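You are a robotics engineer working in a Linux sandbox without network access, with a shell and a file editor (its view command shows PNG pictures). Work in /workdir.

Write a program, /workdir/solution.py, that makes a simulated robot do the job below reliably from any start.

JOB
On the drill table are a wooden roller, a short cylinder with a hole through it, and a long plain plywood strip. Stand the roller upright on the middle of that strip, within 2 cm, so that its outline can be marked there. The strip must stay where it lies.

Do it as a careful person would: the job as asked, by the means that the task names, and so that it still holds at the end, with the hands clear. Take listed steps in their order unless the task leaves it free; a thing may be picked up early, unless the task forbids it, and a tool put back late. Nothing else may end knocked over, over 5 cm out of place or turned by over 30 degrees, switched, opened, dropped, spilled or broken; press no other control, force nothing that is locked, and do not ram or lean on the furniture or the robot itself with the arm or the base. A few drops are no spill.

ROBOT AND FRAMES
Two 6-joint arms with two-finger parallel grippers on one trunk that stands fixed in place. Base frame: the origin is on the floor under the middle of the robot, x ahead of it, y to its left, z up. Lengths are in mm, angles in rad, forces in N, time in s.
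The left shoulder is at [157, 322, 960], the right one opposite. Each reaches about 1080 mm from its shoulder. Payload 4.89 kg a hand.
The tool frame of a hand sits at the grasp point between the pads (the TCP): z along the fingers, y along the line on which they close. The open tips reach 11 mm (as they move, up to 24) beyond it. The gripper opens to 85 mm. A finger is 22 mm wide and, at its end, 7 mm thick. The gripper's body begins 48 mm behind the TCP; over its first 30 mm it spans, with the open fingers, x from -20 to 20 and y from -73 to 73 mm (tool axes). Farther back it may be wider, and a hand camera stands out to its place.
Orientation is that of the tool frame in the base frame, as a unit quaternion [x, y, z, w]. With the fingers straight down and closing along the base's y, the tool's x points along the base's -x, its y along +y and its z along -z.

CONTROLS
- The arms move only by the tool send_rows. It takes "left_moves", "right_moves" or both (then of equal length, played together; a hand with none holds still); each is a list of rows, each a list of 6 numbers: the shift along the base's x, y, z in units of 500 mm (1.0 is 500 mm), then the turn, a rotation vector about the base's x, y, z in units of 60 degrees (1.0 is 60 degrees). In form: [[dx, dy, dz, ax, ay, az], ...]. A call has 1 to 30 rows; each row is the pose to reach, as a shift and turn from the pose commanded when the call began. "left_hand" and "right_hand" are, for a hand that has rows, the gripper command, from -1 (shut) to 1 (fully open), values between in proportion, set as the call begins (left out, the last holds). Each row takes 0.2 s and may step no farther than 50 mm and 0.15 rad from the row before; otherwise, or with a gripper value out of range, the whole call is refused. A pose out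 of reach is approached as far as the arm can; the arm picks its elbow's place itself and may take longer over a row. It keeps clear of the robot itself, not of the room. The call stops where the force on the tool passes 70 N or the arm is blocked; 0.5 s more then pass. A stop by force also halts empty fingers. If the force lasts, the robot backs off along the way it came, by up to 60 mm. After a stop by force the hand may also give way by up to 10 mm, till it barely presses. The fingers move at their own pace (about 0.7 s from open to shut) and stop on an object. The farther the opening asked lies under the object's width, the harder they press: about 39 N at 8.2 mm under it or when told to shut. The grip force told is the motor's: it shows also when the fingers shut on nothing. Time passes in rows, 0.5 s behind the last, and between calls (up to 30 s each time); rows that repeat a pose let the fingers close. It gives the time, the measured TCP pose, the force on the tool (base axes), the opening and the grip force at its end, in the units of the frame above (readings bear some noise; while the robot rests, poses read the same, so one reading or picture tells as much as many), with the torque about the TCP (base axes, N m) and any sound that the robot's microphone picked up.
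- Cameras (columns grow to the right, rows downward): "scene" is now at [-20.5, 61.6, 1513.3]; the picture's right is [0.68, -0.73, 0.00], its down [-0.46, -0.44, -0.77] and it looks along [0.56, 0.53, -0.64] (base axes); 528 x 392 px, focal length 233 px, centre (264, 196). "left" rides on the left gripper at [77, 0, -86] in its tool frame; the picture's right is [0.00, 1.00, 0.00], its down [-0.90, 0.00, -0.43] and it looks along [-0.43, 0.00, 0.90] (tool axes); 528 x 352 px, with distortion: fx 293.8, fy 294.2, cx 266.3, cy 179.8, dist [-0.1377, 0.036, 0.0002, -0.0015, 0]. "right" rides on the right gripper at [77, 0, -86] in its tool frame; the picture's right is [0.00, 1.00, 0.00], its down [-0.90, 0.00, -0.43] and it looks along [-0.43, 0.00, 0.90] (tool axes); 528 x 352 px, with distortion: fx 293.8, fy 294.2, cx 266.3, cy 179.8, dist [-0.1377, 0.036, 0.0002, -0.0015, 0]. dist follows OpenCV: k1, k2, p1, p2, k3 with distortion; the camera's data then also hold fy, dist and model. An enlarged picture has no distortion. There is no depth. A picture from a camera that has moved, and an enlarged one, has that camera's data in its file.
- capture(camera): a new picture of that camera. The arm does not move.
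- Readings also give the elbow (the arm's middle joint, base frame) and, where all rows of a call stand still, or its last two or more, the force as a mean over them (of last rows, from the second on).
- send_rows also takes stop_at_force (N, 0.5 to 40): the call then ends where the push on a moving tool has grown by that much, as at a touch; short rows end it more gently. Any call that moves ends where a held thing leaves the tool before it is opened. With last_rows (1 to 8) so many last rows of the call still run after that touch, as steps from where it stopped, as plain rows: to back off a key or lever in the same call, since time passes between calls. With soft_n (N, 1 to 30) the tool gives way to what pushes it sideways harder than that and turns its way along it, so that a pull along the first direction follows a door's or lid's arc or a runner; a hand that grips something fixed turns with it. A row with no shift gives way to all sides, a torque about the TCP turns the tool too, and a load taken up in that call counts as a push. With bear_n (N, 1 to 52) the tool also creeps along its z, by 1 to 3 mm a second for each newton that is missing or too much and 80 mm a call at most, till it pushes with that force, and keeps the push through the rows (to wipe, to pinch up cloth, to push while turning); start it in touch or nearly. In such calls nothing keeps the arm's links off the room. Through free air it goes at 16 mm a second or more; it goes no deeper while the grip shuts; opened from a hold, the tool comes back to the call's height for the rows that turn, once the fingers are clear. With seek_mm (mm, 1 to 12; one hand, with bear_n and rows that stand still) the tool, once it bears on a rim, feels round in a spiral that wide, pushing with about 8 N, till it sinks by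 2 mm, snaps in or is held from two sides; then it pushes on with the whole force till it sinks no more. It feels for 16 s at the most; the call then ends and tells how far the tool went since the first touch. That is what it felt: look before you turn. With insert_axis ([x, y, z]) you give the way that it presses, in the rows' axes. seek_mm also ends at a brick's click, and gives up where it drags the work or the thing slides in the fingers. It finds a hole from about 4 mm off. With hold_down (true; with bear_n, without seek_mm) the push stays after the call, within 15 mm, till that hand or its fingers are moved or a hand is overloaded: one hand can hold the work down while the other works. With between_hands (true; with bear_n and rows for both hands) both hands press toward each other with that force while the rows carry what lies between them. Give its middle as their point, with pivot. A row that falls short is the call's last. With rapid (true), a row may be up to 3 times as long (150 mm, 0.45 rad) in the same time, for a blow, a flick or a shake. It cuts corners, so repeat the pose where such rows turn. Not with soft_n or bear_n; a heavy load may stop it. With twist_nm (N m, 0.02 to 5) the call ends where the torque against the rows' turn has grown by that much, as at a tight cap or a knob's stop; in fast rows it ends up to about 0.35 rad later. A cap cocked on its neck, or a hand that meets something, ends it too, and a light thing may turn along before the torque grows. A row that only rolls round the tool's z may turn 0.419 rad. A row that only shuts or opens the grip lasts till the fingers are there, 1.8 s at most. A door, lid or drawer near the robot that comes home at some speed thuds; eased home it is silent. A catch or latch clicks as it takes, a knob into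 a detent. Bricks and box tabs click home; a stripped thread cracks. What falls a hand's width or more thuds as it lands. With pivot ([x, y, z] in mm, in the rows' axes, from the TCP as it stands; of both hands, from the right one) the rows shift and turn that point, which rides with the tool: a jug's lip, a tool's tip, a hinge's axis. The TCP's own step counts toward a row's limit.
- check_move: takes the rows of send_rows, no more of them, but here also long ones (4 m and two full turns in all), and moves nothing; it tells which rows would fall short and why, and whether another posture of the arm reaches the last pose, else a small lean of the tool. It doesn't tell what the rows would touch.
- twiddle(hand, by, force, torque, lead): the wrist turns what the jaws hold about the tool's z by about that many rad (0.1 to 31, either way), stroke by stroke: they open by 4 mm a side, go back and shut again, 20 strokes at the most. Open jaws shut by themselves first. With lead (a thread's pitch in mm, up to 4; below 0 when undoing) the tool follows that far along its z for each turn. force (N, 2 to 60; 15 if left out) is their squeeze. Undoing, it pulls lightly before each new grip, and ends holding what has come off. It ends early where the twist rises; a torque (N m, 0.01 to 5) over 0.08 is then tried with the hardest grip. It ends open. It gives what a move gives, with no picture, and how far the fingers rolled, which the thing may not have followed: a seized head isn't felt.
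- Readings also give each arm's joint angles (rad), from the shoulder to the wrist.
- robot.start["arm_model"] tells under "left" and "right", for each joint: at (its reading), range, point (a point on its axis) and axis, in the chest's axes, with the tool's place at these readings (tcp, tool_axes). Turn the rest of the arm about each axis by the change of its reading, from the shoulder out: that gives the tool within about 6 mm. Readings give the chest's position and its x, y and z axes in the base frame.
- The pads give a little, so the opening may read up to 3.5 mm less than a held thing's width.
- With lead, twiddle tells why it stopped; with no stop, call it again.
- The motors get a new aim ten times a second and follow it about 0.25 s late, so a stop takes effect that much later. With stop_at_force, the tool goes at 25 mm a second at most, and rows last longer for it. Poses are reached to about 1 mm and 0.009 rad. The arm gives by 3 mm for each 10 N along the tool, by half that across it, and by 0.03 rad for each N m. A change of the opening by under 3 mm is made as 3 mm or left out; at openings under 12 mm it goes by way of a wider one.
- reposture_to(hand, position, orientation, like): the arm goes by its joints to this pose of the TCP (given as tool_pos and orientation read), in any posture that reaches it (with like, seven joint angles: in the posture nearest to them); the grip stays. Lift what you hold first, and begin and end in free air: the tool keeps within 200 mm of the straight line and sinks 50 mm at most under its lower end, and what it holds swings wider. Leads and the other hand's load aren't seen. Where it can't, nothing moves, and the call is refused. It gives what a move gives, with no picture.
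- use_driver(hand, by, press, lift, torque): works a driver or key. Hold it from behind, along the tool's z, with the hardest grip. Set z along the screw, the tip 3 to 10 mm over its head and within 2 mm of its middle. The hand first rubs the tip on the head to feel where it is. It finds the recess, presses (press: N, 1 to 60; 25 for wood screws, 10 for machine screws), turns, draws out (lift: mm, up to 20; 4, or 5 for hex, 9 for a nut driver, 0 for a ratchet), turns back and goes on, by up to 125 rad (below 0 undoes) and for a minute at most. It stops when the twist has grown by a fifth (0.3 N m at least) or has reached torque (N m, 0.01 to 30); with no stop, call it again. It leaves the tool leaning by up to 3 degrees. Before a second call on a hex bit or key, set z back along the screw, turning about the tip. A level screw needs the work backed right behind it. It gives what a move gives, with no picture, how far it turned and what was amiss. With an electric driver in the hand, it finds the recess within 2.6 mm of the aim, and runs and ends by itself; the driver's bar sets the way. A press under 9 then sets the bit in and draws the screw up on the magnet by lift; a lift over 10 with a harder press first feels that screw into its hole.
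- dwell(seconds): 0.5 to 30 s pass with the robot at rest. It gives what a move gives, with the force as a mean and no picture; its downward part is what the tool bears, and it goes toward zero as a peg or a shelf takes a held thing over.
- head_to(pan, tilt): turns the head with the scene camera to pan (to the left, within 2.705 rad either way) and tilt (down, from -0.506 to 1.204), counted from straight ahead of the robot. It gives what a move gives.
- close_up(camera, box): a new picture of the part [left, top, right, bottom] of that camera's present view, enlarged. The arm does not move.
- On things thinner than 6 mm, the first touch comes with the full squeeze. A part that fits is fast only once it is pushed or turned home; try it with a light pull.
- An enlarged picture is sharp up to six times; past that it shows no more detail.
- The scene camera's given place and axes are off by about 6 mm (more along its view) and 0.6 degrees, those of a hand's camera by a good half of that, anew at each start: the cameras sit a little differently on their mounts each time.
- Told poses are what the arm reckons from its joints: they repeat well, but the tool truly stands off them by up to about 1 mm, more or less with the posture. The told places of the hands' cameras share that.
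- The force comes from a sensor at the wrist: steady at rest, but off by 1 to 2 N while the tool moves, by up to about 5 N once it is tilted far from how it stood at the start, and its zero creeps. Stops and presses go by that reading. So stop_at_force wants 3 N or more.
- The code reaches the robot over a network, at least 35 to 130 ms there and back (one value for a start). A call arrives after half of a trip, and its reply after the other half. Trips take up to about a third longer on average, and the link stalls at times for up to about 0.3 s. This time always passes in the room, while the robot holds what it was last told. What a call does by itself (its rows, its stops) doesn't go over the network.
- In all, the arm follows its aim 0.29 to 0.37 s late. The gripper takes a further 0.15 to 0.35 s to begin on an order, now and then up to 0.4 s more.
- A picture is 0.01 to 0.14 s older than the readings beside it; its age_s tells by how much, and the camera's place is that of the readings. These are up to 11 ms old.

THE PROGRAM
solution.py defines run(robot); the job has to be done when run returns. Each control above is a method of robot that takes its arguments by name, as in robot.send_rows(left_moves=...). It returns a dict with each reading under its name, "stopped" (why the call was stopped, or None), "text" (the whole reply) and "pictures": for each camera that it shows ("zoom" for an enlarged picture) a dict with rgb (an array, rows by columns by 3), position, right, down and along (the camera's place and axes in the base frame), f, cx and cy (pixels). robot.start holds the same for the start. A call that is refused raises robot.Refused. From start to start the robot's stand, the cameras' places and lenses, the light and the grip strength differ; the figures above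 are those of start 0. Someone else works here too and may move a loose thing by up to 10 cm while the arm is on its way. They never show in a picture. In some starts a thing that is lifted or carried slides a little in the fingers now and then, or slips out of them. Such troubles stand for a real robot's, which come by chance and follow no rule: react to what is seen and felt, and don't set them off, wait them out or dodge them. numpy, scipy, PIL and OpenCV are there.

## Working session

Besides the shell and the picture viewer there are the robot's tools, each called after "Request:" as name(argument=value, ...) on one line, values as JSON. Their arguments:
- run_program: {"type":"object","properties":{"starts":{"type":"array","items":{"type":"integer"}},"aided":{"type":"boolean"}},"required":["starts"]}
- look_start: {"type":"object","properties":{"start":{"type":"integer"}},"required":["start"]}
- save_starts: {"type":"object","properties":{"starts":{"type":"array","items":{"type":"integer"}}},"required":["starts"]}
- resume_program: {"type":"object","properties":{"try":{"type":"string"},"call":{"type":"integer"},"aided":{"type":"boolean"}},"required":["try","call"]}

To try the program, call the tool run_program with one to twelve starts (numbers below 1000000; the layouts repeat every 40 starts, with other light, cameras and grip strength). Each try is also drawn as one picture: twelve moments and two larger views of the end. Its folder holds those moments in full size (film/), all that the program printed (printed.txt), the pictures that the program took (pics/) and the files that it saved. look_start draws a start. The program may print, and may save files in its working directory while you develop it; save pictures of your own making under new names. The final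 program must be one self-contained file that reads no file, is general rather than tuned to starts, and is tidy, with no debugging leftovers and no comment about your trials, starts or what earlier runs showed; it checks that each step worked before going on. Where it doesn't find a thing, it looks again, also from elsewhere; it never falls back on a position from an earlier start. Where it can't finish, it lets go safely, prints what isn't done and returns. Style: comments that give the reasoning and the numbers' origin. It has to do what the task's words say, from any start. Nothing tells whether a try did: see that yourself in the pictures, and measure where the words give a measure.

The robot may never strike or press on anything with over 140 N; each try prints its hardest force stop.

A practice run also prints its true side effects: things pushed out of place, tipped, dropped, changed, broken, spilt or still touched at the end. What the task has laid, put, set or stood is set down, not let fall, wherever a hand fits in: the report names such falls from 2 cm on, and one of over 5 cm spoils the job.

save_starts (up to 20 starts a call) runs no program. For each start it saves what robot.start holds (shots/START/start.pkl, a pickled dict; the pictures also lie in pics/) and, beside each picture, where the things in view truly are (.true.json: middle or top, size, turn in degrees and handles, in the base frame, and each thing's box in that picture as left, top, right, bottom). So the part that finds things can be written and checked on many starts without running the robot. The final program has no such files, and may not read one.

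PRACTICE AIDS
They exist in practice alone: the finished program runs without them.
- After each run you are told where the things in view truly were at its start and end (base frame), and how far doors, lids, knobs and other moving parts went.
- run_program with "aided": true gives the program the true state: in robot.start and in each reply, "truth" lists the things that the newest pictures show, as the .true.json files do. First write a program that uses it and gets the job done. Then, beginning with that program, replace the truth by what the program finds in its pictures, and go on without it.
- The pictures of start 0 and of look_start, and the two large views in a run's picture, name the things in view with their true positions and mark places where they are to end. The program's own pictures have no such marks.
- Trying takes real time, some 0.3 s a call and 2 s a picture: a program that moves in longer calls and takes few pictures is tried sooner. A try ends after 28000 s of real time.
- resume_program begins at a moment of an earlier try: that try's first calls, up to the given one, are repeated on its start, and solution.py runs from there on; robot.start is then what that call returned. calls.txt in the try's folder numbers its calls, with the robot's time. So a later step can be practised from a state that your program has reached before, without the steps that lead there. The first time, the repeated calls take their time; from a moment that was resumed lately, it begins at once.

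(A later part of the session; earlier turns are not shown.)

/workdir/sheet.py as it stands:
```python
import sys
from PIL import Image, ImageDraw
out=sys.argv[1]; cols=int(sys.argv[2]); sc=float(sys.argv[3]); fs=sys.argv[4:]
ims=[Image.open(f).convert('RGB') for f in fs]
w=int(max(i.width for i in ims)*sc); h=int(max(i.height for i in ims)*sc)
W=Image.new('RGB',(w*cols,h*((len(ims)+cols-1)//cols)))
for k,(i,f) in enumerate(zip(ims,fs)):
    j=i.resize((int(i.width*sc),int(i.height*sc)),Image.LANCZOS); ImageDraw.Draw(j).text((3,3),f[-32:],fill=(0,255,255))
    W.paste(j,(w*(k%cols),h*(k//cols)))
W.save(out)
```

```bash
cd /workdir; for s in 1 3 4 5; do echo == $s; grep -E '^(pre|down|grip|lift|carry|  held|  lift)' runs/003_start$s/printed.txt | cut -c1-150; done; ls runs/003_start3 runs/003_start3/pics/*.png | tr '\n' ' '; python3 sheet.py pics/a.png 3 1.1 $(ls runs/003_start3/pics/*_left.png | tail -12)
```

```text
== 1
pre 7.1 None [771.1, -303.6, 955.3] w 85.0 F [0.4, -0.7, -0.4] 0.2 | ro [ 771. -304.  855.] 0 sp [ 924. -254.  850.] -102.0 []
down 8.9 None [770.7, -304.4, 863.0] w 85.0 F [0.4, -0.6, 0.1] 0.0 | ro [ 771. -304.  855.] 0 sp [ 924. -254.  850.] -102.0 []
grip 10.8 None [770.7, -304.2, 863.0] w 33.9 F [0.5, -0.3, 0.3] 25.5 | ro [ 771. -305.  855.] 0 sp [ 924. -254.  850.] -102.0 []
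  held 10.8 None [770.7, -304.2, 863.0] w 33.9 F [0.5, -0.3, 0.3] 25.5 | ro [ 771. -305.  855.] 0 sp [ 924. -254.  850.] -102.0 []
lift 12.4 None [770.5, -304.1, 913.2] w 32.5 F [0.5, -0.5, -0.8] 25.6 | ro [ 769. -305.  905.] 0 sp [ 924. -254.  850.] -102.0 []
  lift 12.4 None [770.5, -304.1, 913.2] w 32.5 F [0.5, -0.5, -0.8] 25.6 | ro [ 769. -305.  906.] 0 sp [ 924. -254.  850.] -102.0 []
carry 15.1 None [924.1, -253.8, 913.8] w 32.5 F [0.4, -0.7, -0.2] 26.5 | ro [ 922. -254.  906.] 0 sp [ 924. -254.  850.] -102.0 []
grip 22.4 None [924.2, -253.8, 895.8] w 85.0 F [0.4, 0.0, 0.2] 0.0 | ro [ 923. -254.  888.] 0 sp [ 924. -254.  850.] -102.0 []
== 3
pre 7.2 None [660.5, 330.0, 954.7] w 85.2 F [0.1, 0.0, 0.1] 0.1 | ro [611. 346. 855.] 0 sp [733. 474. 850.] -57.0 []
pre 8.5 None [611.3, 346.4, 954.8] w 85.2 F [0.0, 0.1, 0.2] 0.0 | ro [611. 346. 855.] 0 sp [733. 474. 850.] -57.0 []
down 10.3 None [610.1, 345.5, 863.1] w 85.2 F [-0.1, 0.1, 0.3] 0.3 | ro [611. 346. 855.] 0 sp [733. 474. 850.] -57.0 []
grip 12.1 None [610.2, 345.3, 863.3] w 34.1 F [-0.4, 0.2, 0.0] 23.8 | ro [611. 346. 855.] 0 sp [733. 474. 850.] -57.0 []
  held 12.1 None [610.2, 345.3, 863.3] w 34.1 F [-0.4, 0.2, 0.0] 23.8 | ro [611. 346. 855.] 0 sp [733. 474. 850.] -57.0 []
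lift 13.7 None [610.5, 345.8, 913.3] w 32.4 F [-0.3, 0.1, -1.0] 23.4 | ro [620. 351. 866.] 11 sp [733. 474. 850.] -57.0 []
  lift 13.7 None [610.5, 345.8, 913.3] w 32.4 F [-0.3, 0.1, -1.0] 23.4 | ro [620. 351. 866.] 11 sp [733. 474. 850.] -57.0 []
carry 16.3 None [732.8, 473.2, 913.6] w 32.4 F [-3.0, -3.0, 0.9] 23.8 | ro [721. 466. 879.] 72 sp [733. 474. 850.] -57.0 []
grip 20.9 None [733.4, 473.9, 907.0] w 85.2 F [0.0, 0.6, 0.2] 0.1 | ro [723. 467. 874.] 90 sp [733. 474. 850.] -57.0 []
== 4
pre 7.7 None [771.1, -303.7, 954.4] w 85.2 F [0.7, 0.2, -0.1] 0.0 | ro [ 771. -304.  855.] 0 sp [ 924. -254.  850.] -102.0 []
down 9.6 None [771.5, -304.3, 863.1] w 85.2 F [-0.3, 0.5, 0.2] 0.0 | ro [ 771. -304.  855.] 0 sp [ 924. -254.  850.] -102.0 []
grip 12.5 None [771.4, -304.1, 863.1] w 34.1 F [-0.3, 0.3, 0.0] 25.2 | ro [ 771. -304.  855.] 0 sp [ 924. -254.  850.] -102.0 []
  held 12.5 None [771.4, -304.1, 863.1] w 34.1 F [-0.3, 0.3, 0.0] 25.2 | ro [ 771. -304.  855.] 0 sp [ 924. -254.  850.] -102.0 []
lift 14.3 None [771.6, -303.9, 913.8] w 32.4 F [-0.5, 0.5, -0.8] 25.2 | ro [ 774. -304.  873.] 2 sp [ 924. -254.  850.] -102.0 []
  lift 14.3 None [771.6, -303.9, 913.8] w 32.4 F [-0.5, 0.5, -0.8] 25.2 | ro [ 774. -304.  873.] 2 sp [ 924. -254.  850.] -102.0 []
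carry 17.1 None [922.4, -254.2, 914.5] w 32.4 F [-4.8, -0.8, 3.9] 25.9 | ro [ 908. -251.  881.] 48 sp [ 925. -254.  850.] -102.0 []
== 5
pre 9.0 None [735.0, -269.5, 953.8] w 85.1 F [-0.5, 0.4, -0.4] 0.1 | ro [ 720. -223.  855.] 0 sp [ 889. -218.  850.] -102.0 []
pre 10.3 None [719.6, -222.3, 954.8] w 85.1 F [-0.3, -0.1, -0.5] 0.0 | ro [ 720. -223.  855.] 0 sp [ 889. -218.  850.] -102.0 []
down 12.2 None [720.7, -223.5, 862.8] w 85.1 F [0.0, -0.9, 0.4] 0.1 | ro [ 720. -223.  855.] 0 sp [ 889. -218.  850.] -102.0 []
grip 13.8 None [720.7, -223.4, 862.7] w 34.4 F [-0.5, -0.3, 0.1] 31.2 | ro [ 719. -223.  855.] 0 sp [ 889. -218.  850.] -102.0 []
  held 13.8 None [720.7, -223.4, 862.7] w 34.4 F [-0.5, -0.3, 0.1] 31.2 | ro [ 719. -223.  855.] 0 sp [ 889. -218.  850.] -102.0 []
lift 15.4 None [720.2, -223.3, 913.3] w 32.6 F [-0.2, -0.1, -0.7] 31.0 | ro [ 717. -223.  906.] 2 sp [ 889. -218.  850.] -102.0 []
  lift 15.4 None [720.2, -223.3, 913.3] w 32.6 F [-0.2, -0.1, -0.7] 31.0 | ro [ 717. -223.  906.] 2 sp [ 889. -218.  850.] -102.0 []
carry 18.2 None [888.6, -217.8, 913.7] w 32.6 F [-0.5, 0.2, -0.9] 31.0 | ro [ 886. -217.  905.] 1 sp [ 889. -218.  850.] -102.0 []
grip 25.3 None [889.9, -218.4, 896.3] w 85.1 F [-0.8, 0.2, -0.2] 0.0 | ro [ 886. -218.  888.] 0 sp [ 889. -218.  850.] -102.0 []
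runs/003_start3/pics/000_left.png runs/003_start3/pics/000_right.png runs/003_start3/pics/000_scene.png runs/003_start3/pics/001_zoom.png runs/003_start3/pics/003_left.png runs/003_start3/pics/005_left.png runs/003_start3/pics/008_left.png runs/003_start3/pics/009_zoom.png runs/003_start3/pics/011_left.png runs/003_start3/pics/013_left.png runs/003_start3/pics/016_left.png runs/003_start3/pics/018_left.png runs/003_start3/pics/020_left.png runs/003_start3/pics/023_left.png runs/003_start3/pics/025_left.png runs/003_start3/pics/027_left.png runs/003_start3/pics/030_left.png runs/003_start3/pics/032_left.png  runs/003_start3: calls.txt film film.png log.pkl pics printed.txt solution.py 
```

View /workdir/pics/a.png

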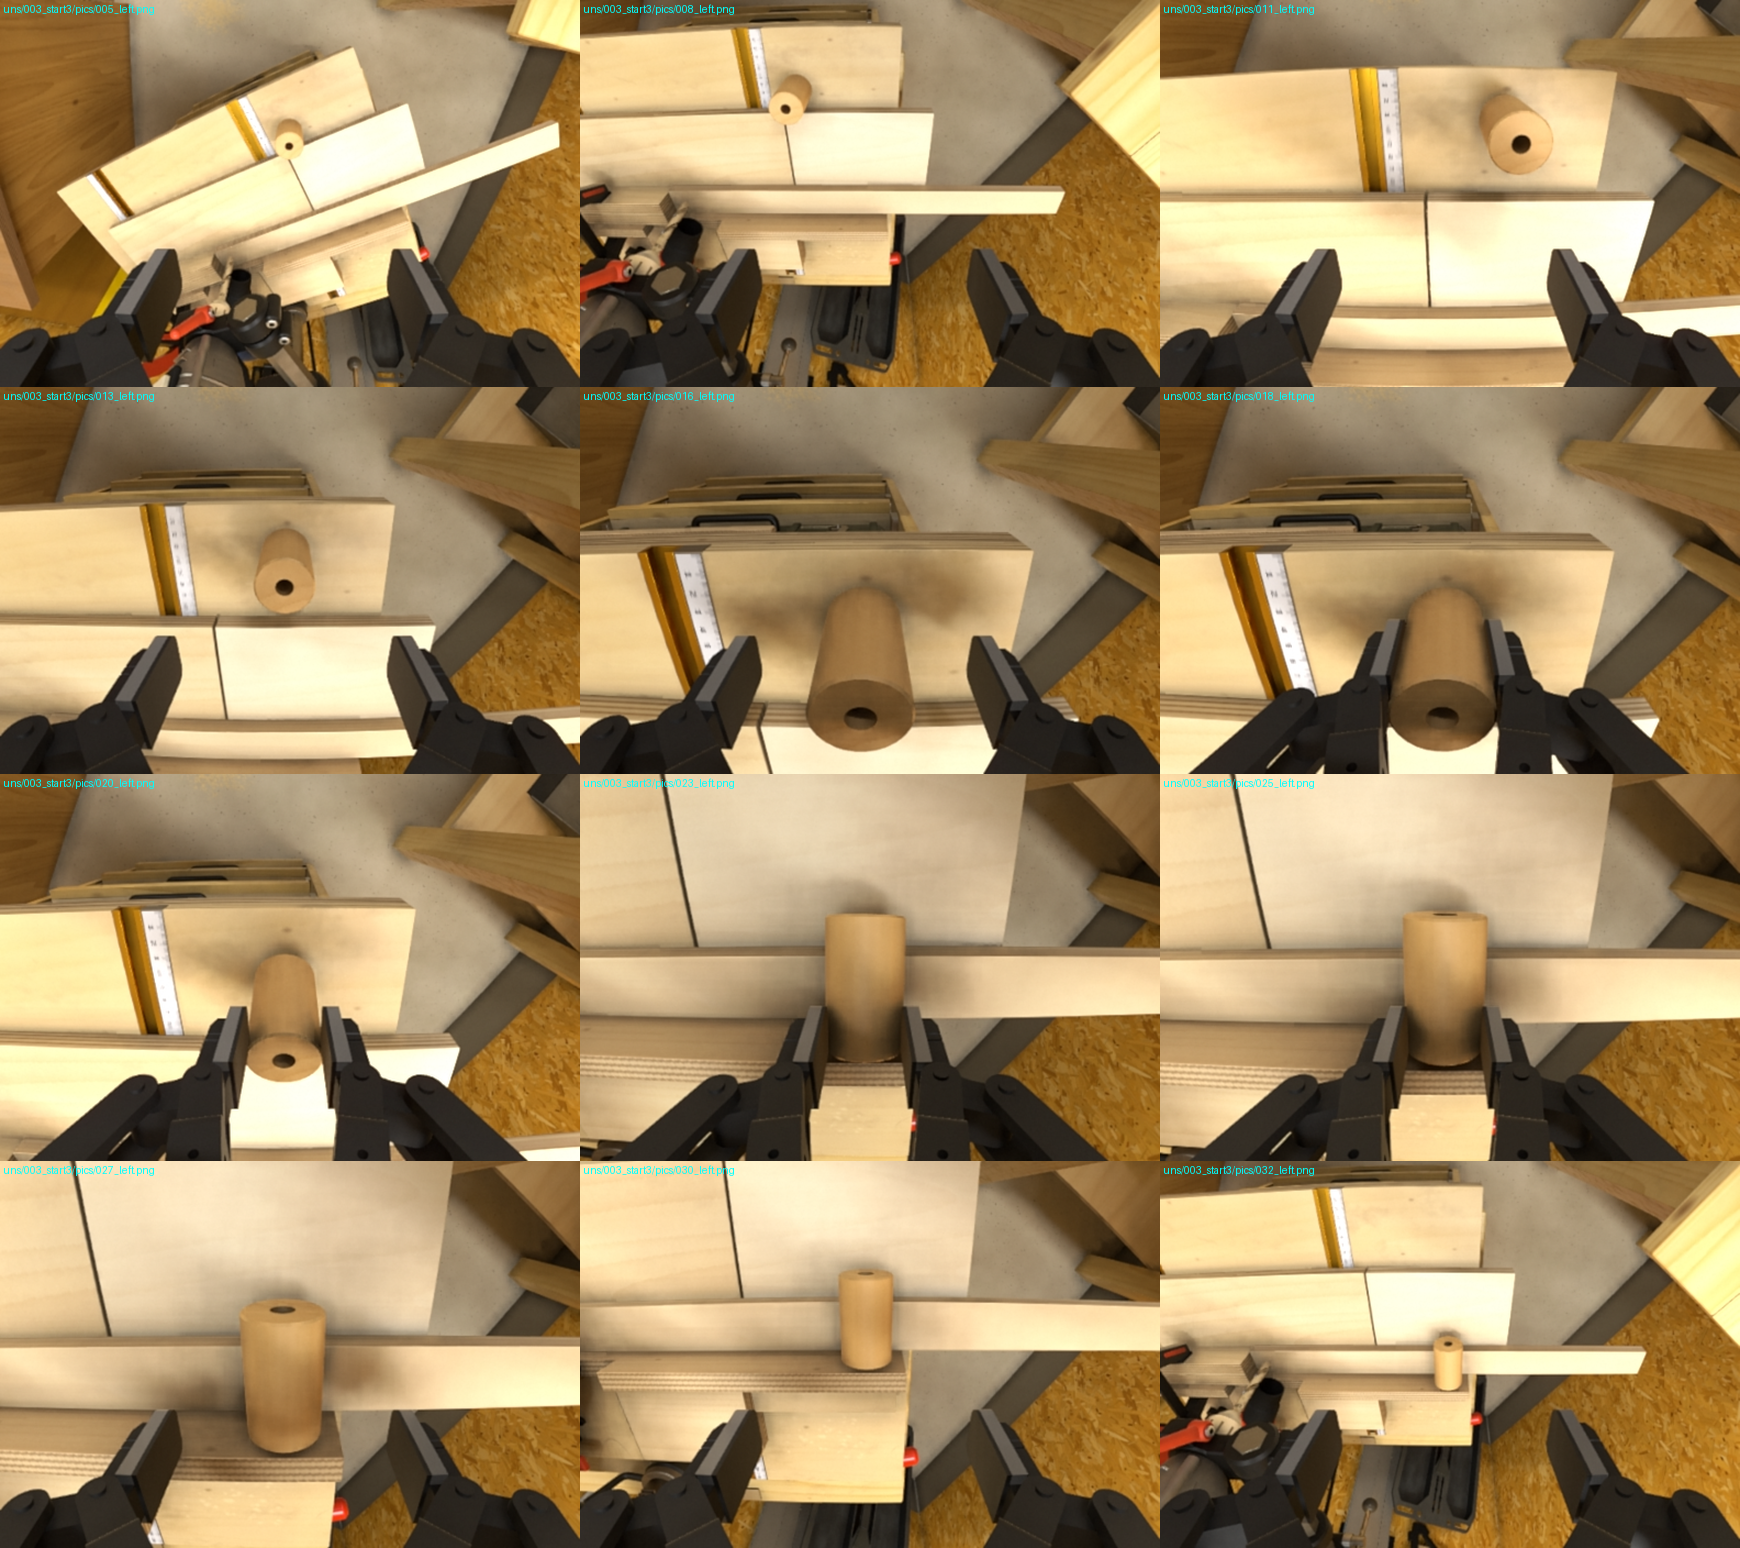

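```bash
cd /workdir; mkdir -p dev; cp solution.py dev/aided1.py; cat > solution.py <<'E'
import numpy as np, pickle
from scipy.spatial.transform import Rotation as Rot
DOWN = Rot.from_quat([0, 1, 0, 0])
CAM = np.array([77., 0, -86])
def pose(heading, tilt=0.):
    return Rot.from_euler('z', heading) * Rot.from_euler('y', -tilt) * DOWN
def run(robot):
    log = []
    try: job(robot, log)
    finally: pickle.dump(log, open('log.pkl', 'wb'))
def job(robot, log):
    st = robot.start
    T = {}
    last = [st]
    tr = open('trace.txt', 'w')
    def note(r, tag):
        for t in r.get('truth', []): T[t['name']] = t
        for k, p in r['pictures'].items():
            log.append(dict(tag=tag, cam=k, pic=p, truth=dict(T), read={a: b for a, b in last[0].items() if a not in ('pictures', 'truth', 'text', 'arm_model')}))
    note(st, 'start')
    ro = lambda: np.array(T['wooden roller']['centre'])
    sp = lambda: np.array(T['plywood strip']['centre'])
    hand = 'left' if ro()[1] > 0 else 'right'
    tcp = lambda: np.array(last[0][hand + '_tool_pos'])
    inhand = lambda: Rot.from_quat(last[0][hand + '_orientation']).inv().apply(ro() - tcp())
    def rep(tag):
        r = last[0]
        print(tag, r['time'], (r['stopped'] or '')[:90], r[hand + '_tool_pos'], 'w', r[hand + '_width'], 'F', r[hand + '_wrist_force'], r[hand + '_finger_force'], '| ro', ro(), 'in', inhand().round(), T['wooden roller']['tilt'], 'sp', sp(), [l for l in r['text'].split('\n') if 'sound' in l or 'hear' in l], file=tr, flush=True)
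    def move(p, R, tag, step=40, **kw):
        p0 = tcp(); R0 = Rot.from_quat(last[0][hand + '_orientation'])
        rv = (R * R0.inv()).as_rotvec(); d = p - p0
        n = min(30, int(max(np.linalg.norm(d) / step, np.linalg.norm(rv) / 0.12)) + 1)
        rows = [list(d * (i + 1) / n / 500) + list(rv * (i + 1) / n / np.radians(60)) for i in range(n)]
        r = robot.send_rows(**{hand + '_moves': rows}, **kw); last[0] = r
        note(r, tag); rep(tag)
        return r
    def snap(tag):
        note(robot.capture(camera=hand), tag)
    def grip(g):
        r = robot.send_rows(**{hand + '_moves': [[0] * 6], hand + '_hand': g}); last[0] = r; note(r, 'grip'); rep('grip')
    def view(target, heading, pitch, dist, tag):
        R = pose(heading, pitch - np.radians(25.5))
        d = np.array([np.cos(heading) * np.sin(pitch), np.sin(heading) * np.sin(pitch), -np.cos(pitch)])
        move(target - d * dist - R.apply(CAM), R, tag); snap(tag)
    note(robot.close_up(camera='scene', box=[176, 130, 352, 261]), 'scene3')
    base = np.array([60, 420 if hand == 'left' else -420])
    h = np.arctan2(*(ro()[:2] - base)[::-1]); h = np.arctan2(ro()[1], ro()[0]) * 0.5 + h * 0.5
    f = np.array([np.cos(h), np.sin(h), 0])
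    view(ro() + 90 * f, h, np.radians(48), 480, 'v1')
    view(ro() + 90 * f, h, np.radians(30), 450, 'v2')
    h = np.radians(T['plywood strip']['yaw'] + 90); f = np.array([np.cos(h), np.sin(h), 0])
    view(sp(), h, np.radians(38), 420, 'v3')
    note(robot.close_up(camera=hand, box=[30, 120, 200, 233]), 'endR')
    R = pose(h)
    top = lambda: ro() + [0, 0, 30]
    for attempt in range(4):
        if T['wooden roller']['tilt'] > 20: break
        for i in range(3):
            t = top()
            move(t + [0, 0, 50], R, 'pre'); snap('pre')
            if np.linalg.norm(top() - t) < 3: break
        move(top() + [0, 0, -28], R, 'down', step=20); snap('down')
        if np.linalg.norm(inhand()[:2]) > 6:
            move(tcp() + [0, 0, 80], R, 'up'); continue
        grip(-1)
        ok = lambda: last[0][hand + '_width'] > 25 and inhand()[2] < 10 and T['wooden roller']['tilt'] < 6 and abs(inhand()[0]) < 8
        zb = sp()[2] - 7.5 + 32 + 12
        way = [np.r_[tcp()[:2], zb], np.r_[(sp() - f * 50)[:2], zb + 15], np.r_[sp()[:2], zb + 15]]
        done = True
        for k, w in enumerate(way):
            move(w, R, 'carry%d' % k, step=15); snap('carry%d' % k)
            if not ok(): done = False; break
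        if last[0][hand + '_width'] > 25:
            move(tcp() - [0, 0, 45], R, 'set', step=1.5, stop_at_force=4); snap('set')
        grip(1); snap('open')
        move(tcp() + [0, 0, 80], R, 'up', step=20); snap('up')
        if done: break
    view(sp(), h, np.radians(38), 420, 'end')
E
```

```text
(no output)
```

Request:
run_program(starts=[3,4,6,7,8,9,10,11,12,13], aided=true)

```text
start 3: the program ran to its end; ended at 25 s after 27 calls; force stops 0; side effects: none; picture: runs/004_start3/film.png
truly, at the start (base frame, mm): wooden roller middle [660.0, 330.0, 855.0], turned -90.0 degrees; plywood strip middle [733.0, 474.0, 850.0], turned -57.0 degrees; support board middle [697.0, 439.0, 834.0], turned -57.0 degrees; disc sander middle [340.0, 930.0, 1177.0], turned -90.0 degrees
truly, at the end (base frame, mm): wooden roller middle [732.0, 474.0, 888.0], turned -89.0 degrees; plywood strip middle [733.0, 474.0, 850.0], turned -57.0 degrees; support board middle [697.0, 439.0, 834.0], turned -57.0 degrees; electric drill middle [889.0, 313.0, 1120.0], slid to -0.0 (shut 0.0, open 48.0); chuck sleeve middle [863.0, 270.0, 990.0], turned to 0.0 degrees (shut 0.0, open 180.0); drill chuck middle [863.0, 270.0, 981.0], turned to 0.0 degrees (shut 0.0, open 360.0); drill bit middle [863.0, 270.0, 920.0], turned -90.0 degrees; backing board middle [832.0, 232.0, 834.0], turned -57.0 degrees; drill carriage middle [1009.0, 395.0, 1035.0], slid to -0.0 (shut 0.0, open 27.0); drill fence middle [918.0, 309.0, 852.0], slid to 0.0 (shut 0.0, open 20.0); clamp trigger middle [961.0, 189.0, 999.0], turned to -0.0 degrees (shut 0.0, open 14.0); stop block middle [915.0, 198.0, 863.0], turned -57.0 degrees
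truly, parts that move: chuck sleeve turns from 0 (shut) to 180 (open) degrees: 0 at the start, 0 to 0 on the way, 0 at the end; electric drill slides from 0 (shut) to 48 (open) mm: -0 at the start, -0 to -0 on the way, -0 at the end; drill chuck turns from 0 (shut) to 360 (open) degrees: 0 at the start, 0 to 0 on the way, 0 at the end; gear slider slides from 0 (shut) to 22 (open) mm: -0 at the start, -0 to -0 on the way, -0 at the end; clamp trigger turns from 0 (shut) to 14 (open) degrees: -0 at the start, -0 to -0 on the way, -0 at the end; drill carriage slides from 0 (shut) to 27 (open) mm: -0 at the start, -0 to -0 on the way, -0 at the end; drill fence slides from 0 (shut) to 20 (open) mm: 0 at the start, 0 to 0 on the way, 0 at the end; clamp jaw slides from 0 (shut) to 100 (open) mm: 50.2 at the start, 50.2 to 50.2 on the way, 50.2 at the end

start 4: the program ran to its end; ended at 28 s after 27 calls; force stops 0; side effects: none; picture: runs/004_start4/film.png
truly, at the start (base frame, mm): wooden roller middle [771.0, -304.0, 855.0], turned -135.0 degrees; plywood strip middle [924.0, -254.0, 850.0], turned -102.0 degrees; chuck sleeve middle [872.0, -490.0, 990.0], turned to 0.0 degrees (shut 0.0, open 180.0); drill chuck middle [872.0, -490.0, 981.0], turned to 0.0 degrees (shut 0.0, open 360.0); clamp trigger middle [884.0, -617.0, 999.0], turned to -0.0 degrees (shut 0.0, open 14.0); electric drill middle [921.0, -478.0, 1120.0], slid to -0.0 (shut 0.0, open 48.0); bar clamp middle [895.0, -619.0, 898.0], turned -102.0 degrees; drill bit middle [872.0, -490.0, 920.0], turned -135.0 degrees; clamp jaw middle [898.0, -620.0, 934.0], slid to 50.2 (shut 0.0, open 100.0); stop block middle [858.0, -577.0, 863.0], turned -102.0 degrees; backing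 board middle [823.0, -494.0, 834.0], turned -102.0 degrees
truly, at the end (base frame, mm): wooden roller middle [924.0, -254.0, 888.0], turned -135.0 degrees; plywood strip middle [924.0, -254.0, 850.0], turned -102.0 degrees; electric drill middle [921.0, -478.0, 1120.0], slid to -0.0 (shut 0.0, open 48.0); support board middle [874.0, -252.0, 834.0], turned -102.0 degrees; chuck sleeve middle [872.0, -490.0, 990.0], turned to 0.0 degrees (shut 0.0, open 180.0); drill chuck middle [872.0, -490.0, 981.0], turned to 0.0 degrees (shut 0.0, open 360.0); drill bit middle [872.0, -490.0, 920.0], turned -135.0 degrees; backing board middle [823.0, -494.0, 834.0], turned -102.0 degrees; drill carriage middle [1064.0, -504.0, 1035.0], slid to -0.0 (shut 0.0, open 27.0); drill fence middle [939.0, -501.0, 852.0], slid to 0.0 (shut 0.0, open 20.0); clamp trigger middle [884.0, -616.0, 999.0], turned to -0.0 degrees (shut 0.0, open 14.0); stop block middle [858.0, -577.0, 863.0], turned -102.0 degrees
truly, parts that move: chuck sleeve turns from 0 (shut) to 180 (open) degrees: 0 at the start, 0 to 0 on the way, 0 at the end; drill chuck turns from 0 (shut) to 360 (open) degrees: 0 at the start, 0 to 0 on the way, 0 at the end; clamp trigger turns from 0 (shut) to 14 (open) degrees: -0 at the start, -0 to -0 on the way, -0 at the end; electric drill slides from 0 (shut) to 48 (open) mm: -0 at the start, -0 to -0 on the way, -0 at the end; clamp jaw slides from 0 (shut) to 100 (open) mm: 50.2 at the start, 50.2 to 50.2 on the way, 50.2 at the end; gear slider slides from 0 (shut) to 22 (open) mm: -0 at the start, -0 to -0 on the way, -0 at the end; drill run switch slides from 0 (shut) to 16 (open) mm: 0 at the start, 0 to 0 on the way, 0 at the end; orange clamp lever turns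 from 0 (shut) to 80 (open) degrees: -0 at the start, -0 to -0 on the way, -0 at the end

start 6: the program ran to its end; ended at 26 s after 27 calls; force stops 0; side effects: none; picture: runs/004_start6/film.png
truly, at the start (base frame, mm): wooden roller middle [660.0, 330.0, 855.0], turned -90.0 degrees; plywood strip middle [733.0, 474.0, 850.0], turned -57.0 degrees; disc sander middle [340.0, 930.0, 1177.0], turned -90.0 degrees; dowel case middle [288.0, 863.0, 980.0], turned -90.0 degrees; support board middle [697.0, 439.0, 834.0], turned -57.0 degrees
truly, at the end (base frame, mm): wooden roller middle [733.0, 474.0, 888.0], turned -90.0 degrees; plywood strip middle [733.0, 474.0, 850.0], turned -57.0 degrees; electric drill middle [889.0, 313.0, 1120.0], slid to -0.0 (shut 0.0, open 48.0); support board middle [697.0, 439.0, 834.0], turned -57.0 degrees; chuck sleeve middle [863.0, 270.0, 990.0], turned to 0.0 degrees (shut 0.0, open 180.0); drill chuck middle [863.0, 270.0, 981.0], turned to 0.0 degrees (shut 0.0, open 360.0); orange clamp lever middle [922.0, 407.0, 1104.0], turned to -0.0 degrees (shut 0.0, open 80.0); drill bit middle [863.0, 270.0, 920.0], turned -90.0 degrees; backing board middle [832.0, 233.0, 834.0], turned -57.0 degrees; drill carriage middle [1009.0, 395.0, 1035.0], slid to -0.0 (shut 0.0, open 27.0); drill fence middle [918.0, 309.0, 852.0], slid to 0.0 (shut 0.0, open 20.0); clamp trigger middle [961.0, 189.0, 999.0], turned to -0.0 degrees (shut 0.0, open 14.0); stop block middle [915.0, 198.0, 863.0], turned -57.0 degrees
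truly, parts that move: electric drill slides from 0 (shut) to 48 (open) mm: -0 at the start, -0 to -0 on the way, -0 at the end; orange clamp lever turns from 0 (shut) to 80 (open) degrees: -0 at the start, -0 to -0 on the way, -0 at the end; gear slider slides from 0 (shut) to 22 (open) mm: -0 at the start, -0 to -0 on the way, -0 at the end; chuck sleeve turns from 0 (shut) to 180 (open) degrees: 0 at the start, 0 to 0 on the way, 0 at the end; drill chuck turns from 0 (shut) to 360 (open) degrees: 0 at the start, 0 to 0 on the way, 0 at the end; clamp trigger turns from 0 (shut) to 14 (open) degrees: -0 at the start, -0 to -0 on the way, -0 at the end; drill carriage slides from 0 (shut) to 27 (open) mm: -0 at the start, -0 to -0 on the way, -0 at the end; drill fence slides from 0 (shut) to 20 (open) mm: 0 at the start, 0 to 0 on the way, 0 at the end

start 7: the program ran to its end; ended at 26 s after 27 calls; force stops 0; side effects: none; picture: runs/004_start7/film.png
truly, at the start (base frame, mm): wooden roller middle [771.0, -304.0, 855.0], turned -135.0 degrees; plywood strip middle [924.0, -254.0, 850.0], turned -102.0 degrees; bar clamp middle [895.0, -619.0, 898.0], turned -102.0 degrees; clamp trigger middle [884.0, -617.0, 999.0], turned to -0.0 degrees (shut 0.0, open 14.0); drill bit middle [872.0, -490.0, 920.0], turned -135.0 degrees; backing board middle [823.0, -494.0, 834.0], turned -102.0 degrees; electric drill middle [921.0, -478.0, 1120.0], slid to -0.0 (shut 0.0, open 48.0); stop block middle [858.0, -577.0, 863.0], turned -102.0 degrees; clamp jaw middle [898.0, -620.0, 934.0], slid to 50.2 (shut 0.0, open 100.0)
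truly, at the end (base frame, mm): wooden roller middle [924.0, -254.0, 888.0], turned -135.0 degrees; plywood strip middle [924.0, -254.0, 850.0], turned -102.0 degrees; support board middle [874.0, -252.0, 834.0], turned -102.0 degrees; electric drill middle [921.0, -478.0, 1120.0], slid to -0.0 (shut 0.0, open 48.0); chuck sleeve middle [872.0, -490.0, 990.0], turned to 0.0 degrees (shut 0.0, open 180.0); drill chuck middle [872.0, -490.0, 981.0], turned to 0.0 degrees (shut 0.0, open 360.0); drill bit middle [872.0, -490.0, 920.0], turned -135.0 degrees; backing board middle [823.0, -494.0, 834.0], turned -102.0 degrees; drill carriage middle [1064.0, -504.0, 1035.0], slid to -0.0 (shut 0.0, open 27.0); drill fence middle [939.0, -501.0, 852.0], slid to 0.0 (shut 0.0, open 20.0); clamp trigger middle [884.0, -616.0, 999.0], turned to -0.0 degrees (shut 0.0, open 14.0); stop block middle [858.0, -577.0, 863.0], turned -102.0 degrees; bar clamp middle [895.0, -619.0, 898.0], turned -102.0 degrees
truly, parts that move: clamp trigger turns from 0 (shut) to 14 (open) degrees: -0 at the start, -0 to -0 on the way, -0 at the end; electric drill slides from 0 (shut) to 48 (open) mm: -0 at the start, -0 to -0 on the way, -0 at the end; clamp jaw slides from 0 (shut) to 100 (open) mm: 50.2 at the start, 50.2 to 50.2 on the way, 50.2 at the end; gear slider slides from 0 (shut) to 22 (open) mm: -0 at the start, -0 to -0 on the way, -0 at the end; chuck sleeve turns from 0 (shut) to 180 (open) degrees: 0 at the start, 0 to 0 on the way, 0 at the end; drill chuck turns from 0 (shut) to 360 (open) degrees: 0 at the start, 0 to 0 on the way, 0 at the end; orange clamp lever turns from 0 (shut) to 80 (open) degrees: -0 at the start, -0 to -0 on the way, -0 at the end; feed lever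 turns from 0 (shut) to 100 (open) degrees: -0 at the start, -0 to -0 on the way, -0 at the end

start 8: the program ran to its end; ended at 26 s after 29 calls; force stops 0; side effects: none; picture: runs/004_start8/film.png
truly, at the start (base frame, mm): wooden roller middle [735.0, -269.0, 855.0], turned -135.0 degrees; plywood strip middle [889.0, -218.0, 850.0], turned -102.0 degrees; gear slider middle [796.0, -465.0, 1091.0], slid to -0.0 (shut 0.0, open 22.0); chuck sleeve middle [837.0, -454.0, 990.0], turned to 0.0 degrees (shut 0.0, open 180.0); drill bit middle [837.0, -454.0, 920.0], turned -135.0 degrees; electric drill middle [886.0, -442.0, 1120.0], slid to -0.0 (shut 0.0, open 48.0); backing board middle [788.0, -459.0, 834.0], turned -102.0 degrees; bar clamp middle [860.0, -584.0, 898.0], turned -102.0 degrees; stop block middle [823.0, -542.0, 863.0], turned -102.0 degrees; clamp jaw middle [863.0, -584.0, 934.0], slid to 50.2 (shut 0.0, open 100.0); support board middle [839.0, -217.0, 834.0], turned -102.0 degrees
truly, at the end (base frame, mm): wooden roller middle [889.0, -218.0, 888.0], turned -123.0 degrees; plywood strip middle [889.0, -218.0, 850.0], turned -102.0 degrees; gear slider middle [796.0, -465.0, 1091.0], slid to -0.0 (shut 0.0, open 22.0); support board middle [839.0, -217.0, 834.0], turned -102.0 degrees; electric drill middle [886.0, -442.0, 1120.0], slid to -0.0 (shut 0.0, open 48.0); chuck sleeve middle [837.0, -454.0, 990.0], turned to 0.0 degrees (shut 0.0, open 180.0); drill chuck middle [837.0, -454.0, 981.0], turned to 0.0 degrees (shut 0.0, open 360.0); orange clamp lever middle [975.0, -399.0, 1104.0], turned to -0.0 degrees (shut 0.0, open 80.0); drill bit middle [837.0, -454.0, 920.0], turned -135.0 degrees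; backing board middle [788.0, -459.0, 834.0], turned -102.0 degrees; drill carriage middle [1028.0, -469.0, 1035.0], slid to -0.0 (shut 0.0, open 27.0); drill fence middle [903.0, -466.0, 852.0], slid to 0.0 (shut 0.0, open 20.0); clamp trigger middle [849.0, -581.0, 999.0], turned to -0.0 degrees (shut 0.0, open 14.0); stop block middle [823.0, -542.0, 863.0], turned -102.0 degrees
truly, parts that move: gear slider slides from 0 (shut) to 22 (open) mm: -0 at the start, -0 to -0 on the way, -0 at the end; chuck sleeve turns from 0 (shut) to 180 (open) degrees: 0 at the start, 0 to 0 on the way, 0 at the end; electric drill slides from 0 (shut) to 48 (open) mm: -0 at the start, -0 to -0 on the way, -0 at the end; clamp jaw slides from 0 (shut) to 100 (open) mm: 50.2 at the start, 50.2 to 50.2 on the way, 50.2 at the end; drill chuck turns from 0 (shut) to 360 (open) degrees: 0 at the start, 0 to 0 on the way, 0 at the end; orange clamp lever turns from 0 (shut) to 80 (open) degrees: -0 at the start, -0 to -0 on the way, -0 at the end; clamp trigger turns from 0 (shut) to 14 (open) degrees: -0 at the start, -0 to -0 on the way, -0 at the end; drill carriage slides from 0 (shut) to 27 (open) mm: -0 at the start, -0 to -0 on the way, -0 at the end

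start 9: the program ran to its end; ended at 26 s after 27 calls; force stops 0; side effects: none; picture: runs/004_start9/film.png
truly, at the start (base frame, mm): wooden roller middle [660.0, 330.0, 855.0], turned -90.0 degrees; plywood strip middle [733.0, 474.0, 850.0], turned -57.0 degrees; clear case lid middle [288.0, 846.0, 1015.0], turned to 0.0 degrees (shut 0.0, open 120.0); dowel case middle [288.0, 863.0, 980.0], turned -90.0 degrees; support board middle [697.0, 439.0, 834.0], turned -57.0 degrees; disc sander middle [340.0, 930.0, 1177.0], turned -90.0 degrees
truly, at the end (base frame, mm): wooden roller middle [733.0, 473.0, 888.0], turned -90.0 degrees; plywood strip middle [733.0, 474.0, 850.0], turned -57.0 degrees; support board middle [697.0, 439.0, 834.0], turned -57.0 degrees; electric drill middle [889.0, 313.0, 1120.0], slid to -0.0 (shut 0.0, open 48.0); chuck sleeve middle [863.0, 270.0, 990.0], turned to 0.0 degrees (shut 0.0, open 180.0); drill chuck middle [863.0, 270.0, 981.0], turned to 0.0 degrees (shut 0.0, open 360.0); drill bit middle [863.0, 270.0, 920.0], turned -90.0 degrees; backing board middle [832.0, 232.0, 834.0], turned -57.0 degrees; drill carriage middle [1009.0, 395.0, 1035.0], slid to -0.0 (shut 0.0, open 27.0); drill fence middle [918.0, 309.0, 852.0], slid to 0.0 (shut 0.0, open 20.0); clamp trigger middle [961.0, 189.0, 999.0], turned to -0.0 degrees (shut 0.0, open 14.0); stop block middle [915.0, 198.0, 863.0], turned -57.0 degrees
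truly, parts that move: clear case lid turns from 0 (shut) to 120 (open) degrees: 0 at the start, 0 to 0 on the way, 0 at the end; gear slider slides from 0 (shut) to 22 (open) mm: -0 at the start, -0 to -0 on the way, -0 at the end; drill run switch slides from 0 (shut) to 16 (open) mm: 0 at the start, 0 to 0 on the way, 0 at the end; chuck sleeve turns from 0 (shut) to 180 (open) degrees: 0 at the start, 0 to 0 on the way, 0 at the end; electric drill slides from 0 (shut) to 48 (open) mm: -0 at the start, -0 to -0 on the way, -0 at the end; drill chuck turns from 0 (shut) to 360 (open) degrees: 0 at the start, 0 to 0 on the way, 0 at the end; orange clamp lever turns from 0 (shut) to 80 (open) degrees: -0 at the start, -0 to -0 on the way, -0 at the end; clamp trigger turns from 0 (shut) to 14 (open) degrees: -0 at the start, -0 to -0 on the way, -0 at the end

start 10: the program ran to its end; ended at 26 s after 27 calls; force stops 0; side effects: none; picture: runs/004_start10/film.png
truly, at the start (base frame, mm): wooden roller middle [771.0, -304.0, 855.0], turned -135.0 degrees; plywood strip middle [924.0, -254.0, 850.0], turned -102.0 degrees; gear slider middle [831.0, -500.0, 1091.0], slid to -0.0 (shut 0.0, open 22.0); chuck sleeve middle [872.0, -490.0, 990.0], turned to 0.0 degrees (shut 0.0, open 180.0); drill chuck middle [872.0, -490.0, 981.0], turned to 0.0 degrees (shut 0.0, open 360.0); electric drill middle [921.0, -478.0, 1120.0], slid to -0.0 (shut 0.0, open 48.0); clamp trigger middle [884.0, -617.0, 999.0], turned to -0.0 degrees (shut 0.0, open 14.0); drill bit middle [872.0, -490.0, 920.0], turned -135.0 degrees; bar clamp middle [895.0, -619.0, 898.0], turned -102.0 degrees; backing board middle [823.0, -494.0, 834.0], turned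 -102.0 degrees; clamp jaw middle [898.0, -620.0, 934.0], slid to 50.2 (shut 0.0, open 100.0); stop block middle [858.0, -577.0, 863.0], turned -102.0 degrees; clear case lid middle [872.0, 324.0, 1015.0], turned to 0.0 degrees (shut 0.0, open 120.0); orange clamp lever middle [1011.0, -435.0, 1104.0], turned to -0.0 degrees (shut 0.0, open 80.0); drill fence middle [939.0, -501.0, 852.0], slid to 0.0 (shut 0.0, open 20.0)
truly, at the end (base frame, mm): wooden roller middle [924.0, -255.0, 888.0], turned -134.0 degrees; plywood strip middle [924.0, -254.0, 850.0], turned -102.0 degrees; gear slider middle [831.0, -500.0, 1091.0], slid to -0.0 (shut 0.0, open 22.0); support board middle [874.0, -252.0, 834.0], turned -102.0 degrees; electric drill middle [921.0, -478.0, 1120.0], slid to -0.0 (shut 0.0, open 48.0); chuck sleeve middle [872.0, -490.0, 990.0], turned to 0.0 degrees (shut 0.0, open 180.0); drill chuck middle [872.0, -490.0, 981.0], turned to 0.0 degrees (shut 0.0, open 360.0); orange clamp lever middle [1011.0, -435.0, 1104.0], turned to -0.0 degrees (shut 0.0, open 80.0); drill bit middle [872.0, -490.0, 920.0], turned -135.0 degrees; backing board middle [823.0, -494.0, 834.0], turned -102.0 degrees; clear case lid middle [872.0, 324.0, 1015.0], turned to 0.0 degrees (shut 0.0, open 120.0); drill carriage middle [1064.0, -504.0, 1035.0], slid to -0.0 (shut 0.0, open 27.0); drill fence middle [939.0, -501.0, 852.0], slid to 0.0 (shut 0.0, open 20.0); clamp trigger middle [884.0, -616.0, 999.0], turned to -0.0 degrees (shut 0.0, open 14.0); stop block middle [858.0, -577.0, 863.0], turned -102.0 degrees; bar clamp middle [895.0, -619.0, 898.0], turned -102.0 degrees
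truly, parts that move: gear slider slides from 0 (shut) to 22 (open) mm: -0 at the start, -0 to -0 on the way, -0 at the end; chuck sleeve turns from 0 (shut) to 180 (open) degrees: 0 at the start, 0 to 0 on the way, 0 at the end; drill chuck turns from 0 (shut) to 360 (open) degrees: 0 at the start, 0 to 0 on the way, 0 at the end; electric drill slides from 0 (shut) to 48 (open) mm: -0 at the start, -0 to -0 on the way, -0 at the end; clamp trigger turns from 0 (shut) to 14 (open) degrees: -0 at the start, -0 to -0 on the way, -0 at the end; clamp jaw slides from 0 (shut) to 100 (open) mm: 50.2 at the start, 50.2 to 50.2 on the way, 50.2 at the end; clear case lid turns from 0 (shut) to 120 (open) degrees: 0 at the start, 0 to 0 on the way, 0 at the end; orange clamp lever turns from 0 (shut) to 80 (open) degrees: -0 at the start, -0 to -0 on the way, -0 at the end

start 11: the program ran to its end; ended at 25 s after 27 calls; force stops 0; side effects: none; picture: runs/004_start11/film.png
truly, at the start (base frame, mm): wooden roller middle [735.0, -269.0, 855.0], turned -135.0 degrees; plywood strip middle [889.0, -218.0, 850.0], turned -102.0 degrees; drill chuck middle [837.0, -454.0, 981.0], turned to 0.0 degrees (shut 0.0, open 360.0); clamp trigger middle [849.0, -581.0, 999.0], turned to -0.0 degrees (shut 0.0, open 14.0); bar clamp middle [860.0, -584.0, 898.0], turned -102.0 degrees; drill bit middle [837.0, -454.0, 920.0], turned -135.0 degrees; electric drill middle [886.0, -442.0, 1120.0], slid to -0.0 (shut 0.0, open 48.0); backing board middle [788.0, -459.0, 834.0], turned -102.0 degrees; stop block middle [823.0, -542.0, 863.0], turned -102.0 degrees; clamp jaw middle [863.0, -584.0, 934.0], slid to 50.2 (shut 0.0, open 100.0); drill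 fence middle [903.0, -466.0, 852.0], slid to 0.0 (shut 0.0, open 20.0); orange clamp lever middle [975.0, -399.0, 1104.0], turned to -0.0 degrees (shut 0.0, open 80.0); fence knob middle [921.0, -608.0, 860.0], turned to 0.0 degrees (shut 0.0, open 180.0); support board middle [839.0, -217.0, 834.0], turned -102.0 degrees
truly, at the end (base frame, mm): wooden roller middle [890.0, -219.0, 888.0], turned -134.0 degrees; plywood strip middle [889.0, -218.0, 850.0], turned -102.0 degrees; support board middle [839.0, -217.0, 834.0], turned -102.0 degrees; electric drill middle [886.0, -442.0, 1120.0], slid to -0.0 (shut 0.0, open 48.0); chuck sleeve middle [837.0, -454.0, 990.0], turned to 0.0 degrees (shut 0.0, open 180.0); drill chuck middle [837.0, -454.0, 981.0], turned to 0.0 degrees (shut 0.0, open 360.0); orange clamp lever middle [975.0, -399.0, 1104.0], turned to -0.0 degrees (shut 0.0, open 80.0); drill bit middle [837.0, -454.0, 920.0], turned -135.0 degrees; backing board middle [788.0, -459.0, 834.0], turned -102.0 degrees; drill carriage middle [1028.0, -469.0, 1035.0], slid to -0.0 (shut 0.0, open 27.0); drill fence middle [903.0, -466.0, 852.0], slid to 0.0 (shut 0.0, open 20.0); clamp trigger middle [849.0, -581.0, 999.0], turned to -0.0 degrees (shut 0.0, open 14.0); stop block middle [823.0, -542.0, 863.0], turned -102.0 degrees
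truly, parts that move: drill chuck turns from 0 (shut) to 360 (open) degrees: 0 at the start, 0 to 0 on the way, 0 at the end; clamp trigger turns from 0 (shut) to 14 (open) degrees: -0 at the start, -0 to -0 on the way, -0 at the end; electric drill slides from 0 (shut) to 48 (open) mm: -0 at the start, -0 to -0 on the way, -0 at the end; clamp jaw slides from 0 (shut) to 100 (open) mm: 50.2 at the start, 50.2 to 50.2 on the way, 50.2 at the end; drill fence slides from 0 (shut) to 20 (open) mm: 0 at the start, 0 to 0 on the way, 0 at the end; orange clamp lever turns from 0 (shut) to 80 (open) degrees: -0 at the start, -0 to -0 on the way, -0 at the end; fence knob turns from 0 (shut) to 180 (open) degrees: 0 at the start, 0 to 0 on the way, 0 at the end; drill carriage slides from 0 (shut) to 27 (open) mm: -0 at the start, -0 to -0 on the way, -0 at the end

start 12: the program ran to its end; ended at 24 s after 27 calls; force stops 0; side effects: none; picture: runs/004_start12/film.png
truly, at the start (base frame, mm): wooden roller middle [660.0, 330.0, 855.0], turned -90.0 degrees; plywood strip middle [733.0, 474.0, 850.0], turned -57.0 degrees; clear case lid middle [288.0, 846.0, 1015.0], turned to 0.0 degrees (shut 0.0, open 120.0); dowel case middle [288.0, 863.0, 980.0], turned -90.0 degrees; disc sander middle [340.0, 930.0, 1177.0], turned -90.0 degrees; support board middle [697.0, 439.0, 834.0], turned -57.0 degrees
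truly, at the end (base frame, mm): wooden roller middle [733.0, 473.0, 888.0], turned -89.0 degrees; plywood strip middle [733.0, 474.0, 850.0], turned -57.0 degrees; electric drill middle [889.0, 313.0, 1120.0], slid to -0.0 (shut 0.0, open 48.0); support board middle [697.0, 439.0, 834.0], turned -57.0 degrees; chuck sleeve middle [863.0, 270.0, 990.0], turned to 0.0 degrees (shut 0.0, open 180.0); drill chuck middle [863.0, 270.0, 981.0], turned to 0.0 degrees (shut 0.0, open 360.0); orange clamp lever middle [922.0, 407.0, 1104.0], turned to -0.0 degrees (shut 0.0, open 80.0); drill bit middle [863.0, 270.0, 920.0], turned -90.0 degrees; backing board middle [832.0, 232.0, 834.0], turned -57.0 degrees; drill carriage middle [1009.0, 395.0, 1035.0], slid to -0.0 (shut 0.0, open 27.0); drill fence middle [918.0, 309.0, 852.0], slid to 0.0 (shut 0.0, open 20.0); clamp trigger middle [961.0, 189.0, 999.0], turned to -0.0 degrees (shut 0.0, open 14.0); stop block middle [915.0, 198.0, 863.0], turned -57.0 degrees
truly, parts that move: clear case lid turns from 0 (shut) to 120 (open) degrees: 0 at the start, 0 to 0 on the way, 0 at the end; electric drill slides from 0 (shut) to 48 (open) mm: -0 at the start, -0 to -0 on the way, -0 at the end; orange clamp lever turns from 0 (shut) to 80 (open) degrees: -0 at the start, -0 to -0 on the way, -0 at the end; gear slider slides from 0 (shut) to 22 (open) mm: -0 at the start, -0 to -0 on the way, -0 at the end; chuck sleeve turns from 0 (shut) to 180 (open) degrees: 0 at the start, 0 to 0 on the way, 0 at the end; drill chuck turns from 0 (shut) to 360 (open) degrees: 0 at the start, 0 to 0 on the way, 0 at the end; clamp trigger turns from 0 (shut) to 14 (open) degrees: -0 at the start, -0 to -0 on the way, -0 at the end;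 drill carriage slides from 0 (shut) to 27 (open) mm: -0 at the start, -0 to -0 on the way, -0 at the end

start 13: the program ran to its end; ended at 27 s after 29 calls; force stops 0; side effects: none; picture: runs/004_start13/film.png
truly, at the start (base frame, mm): wooden roller middle [771.0, -304.0, 855.0], turned -135.0 degrees; plywood strip middle [924.0, -254.0, 850.0], turned -102.0 degrees; chuck sleeve middle [872.0, -490.0, 990.0], turned to 0.0 degrees (shut 0.0, open 180.0); drill chuck middle [872.0, -490.0, 981.0], turned to 0.0 degrees (shut 0.0, open 360.0); electric drill middle [921.0, -478.0, 1120.0], slid to -0.0 (shut 0.0, open 48.0); clamp trigger middle [884.0, -617.0, 999.0], turned to -0.0 degrees (shut 0.0, open 14.0); drill bit middle [872.0, -490.0, 920.0], turned -135.0 degrees; bar clamp middle [895.0, -619.0, 898.0], turned -102.0 degrees; backing board middle [823.0, -494.0, 834.0], turned -102.0 degrees; stop block middle [858.0, -577.0, 863.0], turned -102.0 degrees; clamp jaw middle [898.0, -620.0, 934.0], slid to 50.2 (shut 0.0, open 100.0); clear case lid middle [872.0, 324.0, 1015.0], turned to 0.0 degrees (shut 0.0, open 120.0); orange clamp lever middle [1011.0, -435.0, 1104.0], turned to -0.0 degrees (shut 0.0, open 80.0); drill fence middle [939.0, -501.0, 852.0], slid to 0.0 (shut 0.0, open 20.0)
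truly, at the end (base frame, mm): wooden roller middle [925.0, -254.0, 888.0], turned -136.0 degrees; plywood strip middle [924.0, -254.0, 850.0], turned -102.0 degrees; support board middle [874.0, -252.0, 834.0], turned -102.0 degrees; electric drill middle [921.0, -478.0, 1120.0], slid to -0.0 (shut 0.0, open 48.0); chuck sleeve middle [872.0, -490.0, 990.0], turned to 0.0 degrees (shut 0.0, open 180.0); drill chuck middle [872.0, -490.0, 981.0], turned to 0.0 degrees (shut 0.0, open 360.0); orange clamp lever middle [1011.0, -435.0, 1104.0], turned to -0.0 degrees (shut 0.0, open 80.0); drill bit middle [872.0, -490.0, 920.0], turned -135.0 degrees; backing board middle [823.0, -494.0, 834.0], turned -102.0 degrees; clear case lid middle [872.0, 324.0, 1015.0], turned to 0.0 degrees (shut 0.0, open 120.0); drill carriage middle [1064.0, -504.0, 1035.0], slid to -0.0 (shut 0.0, open 27.0); drill fence middle [939.0, -501.0, 852.0], slid to 0.0 (shut 0.0, open 20.0); clamp trigger middle [884.0, -616.0, 999.0], turned to -0.0 degrees (shut 0.0, open 14.0); stop block middle [858.0, -577.0, 863.0], turned -102.0 degrees; bar clamp middle [895.0, -619.0, 898.0], turned -102.0 degrees
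truly, parts that move: chuck sleeve turns from 0 (shut) to 180 (open) degrees: 0 at the start, 0 to 0 on the way, 0 at the end; drill chuck turns from 0 (shut) to 360 (open) degrees: 0 at the start, 0 to 0 on the way, 0 at the end; electric drill slides from 0 (shut) to 48 (open) mm: -0 at the start, -0 to -0 on the way, -0 at the end; clamp trigger turns from 0 (shut) to 14 (open) degrees: -0 at the start, -0 to -0 on the way, -0 at the end; clamp jaw slides from 0 (shut) to 100 (open) mm: 50.2 at the start, 50.2 to 50.2 on the way, 50.2 at the end; clear case lid turns from 0 (shut) to 120 (open) degrees: 0 at the start, 0 to 0 on the way, 0 at the end; orange clamp lever turns from 0 (shut) to 80 (open) degrees: -0 at the start, -0 to -0 on the way, -0 at the end; drill fence slides from 0 (shut) to 20 (open) mm: 0 at the start, 0 to 0 on the way, 0 at the end
```

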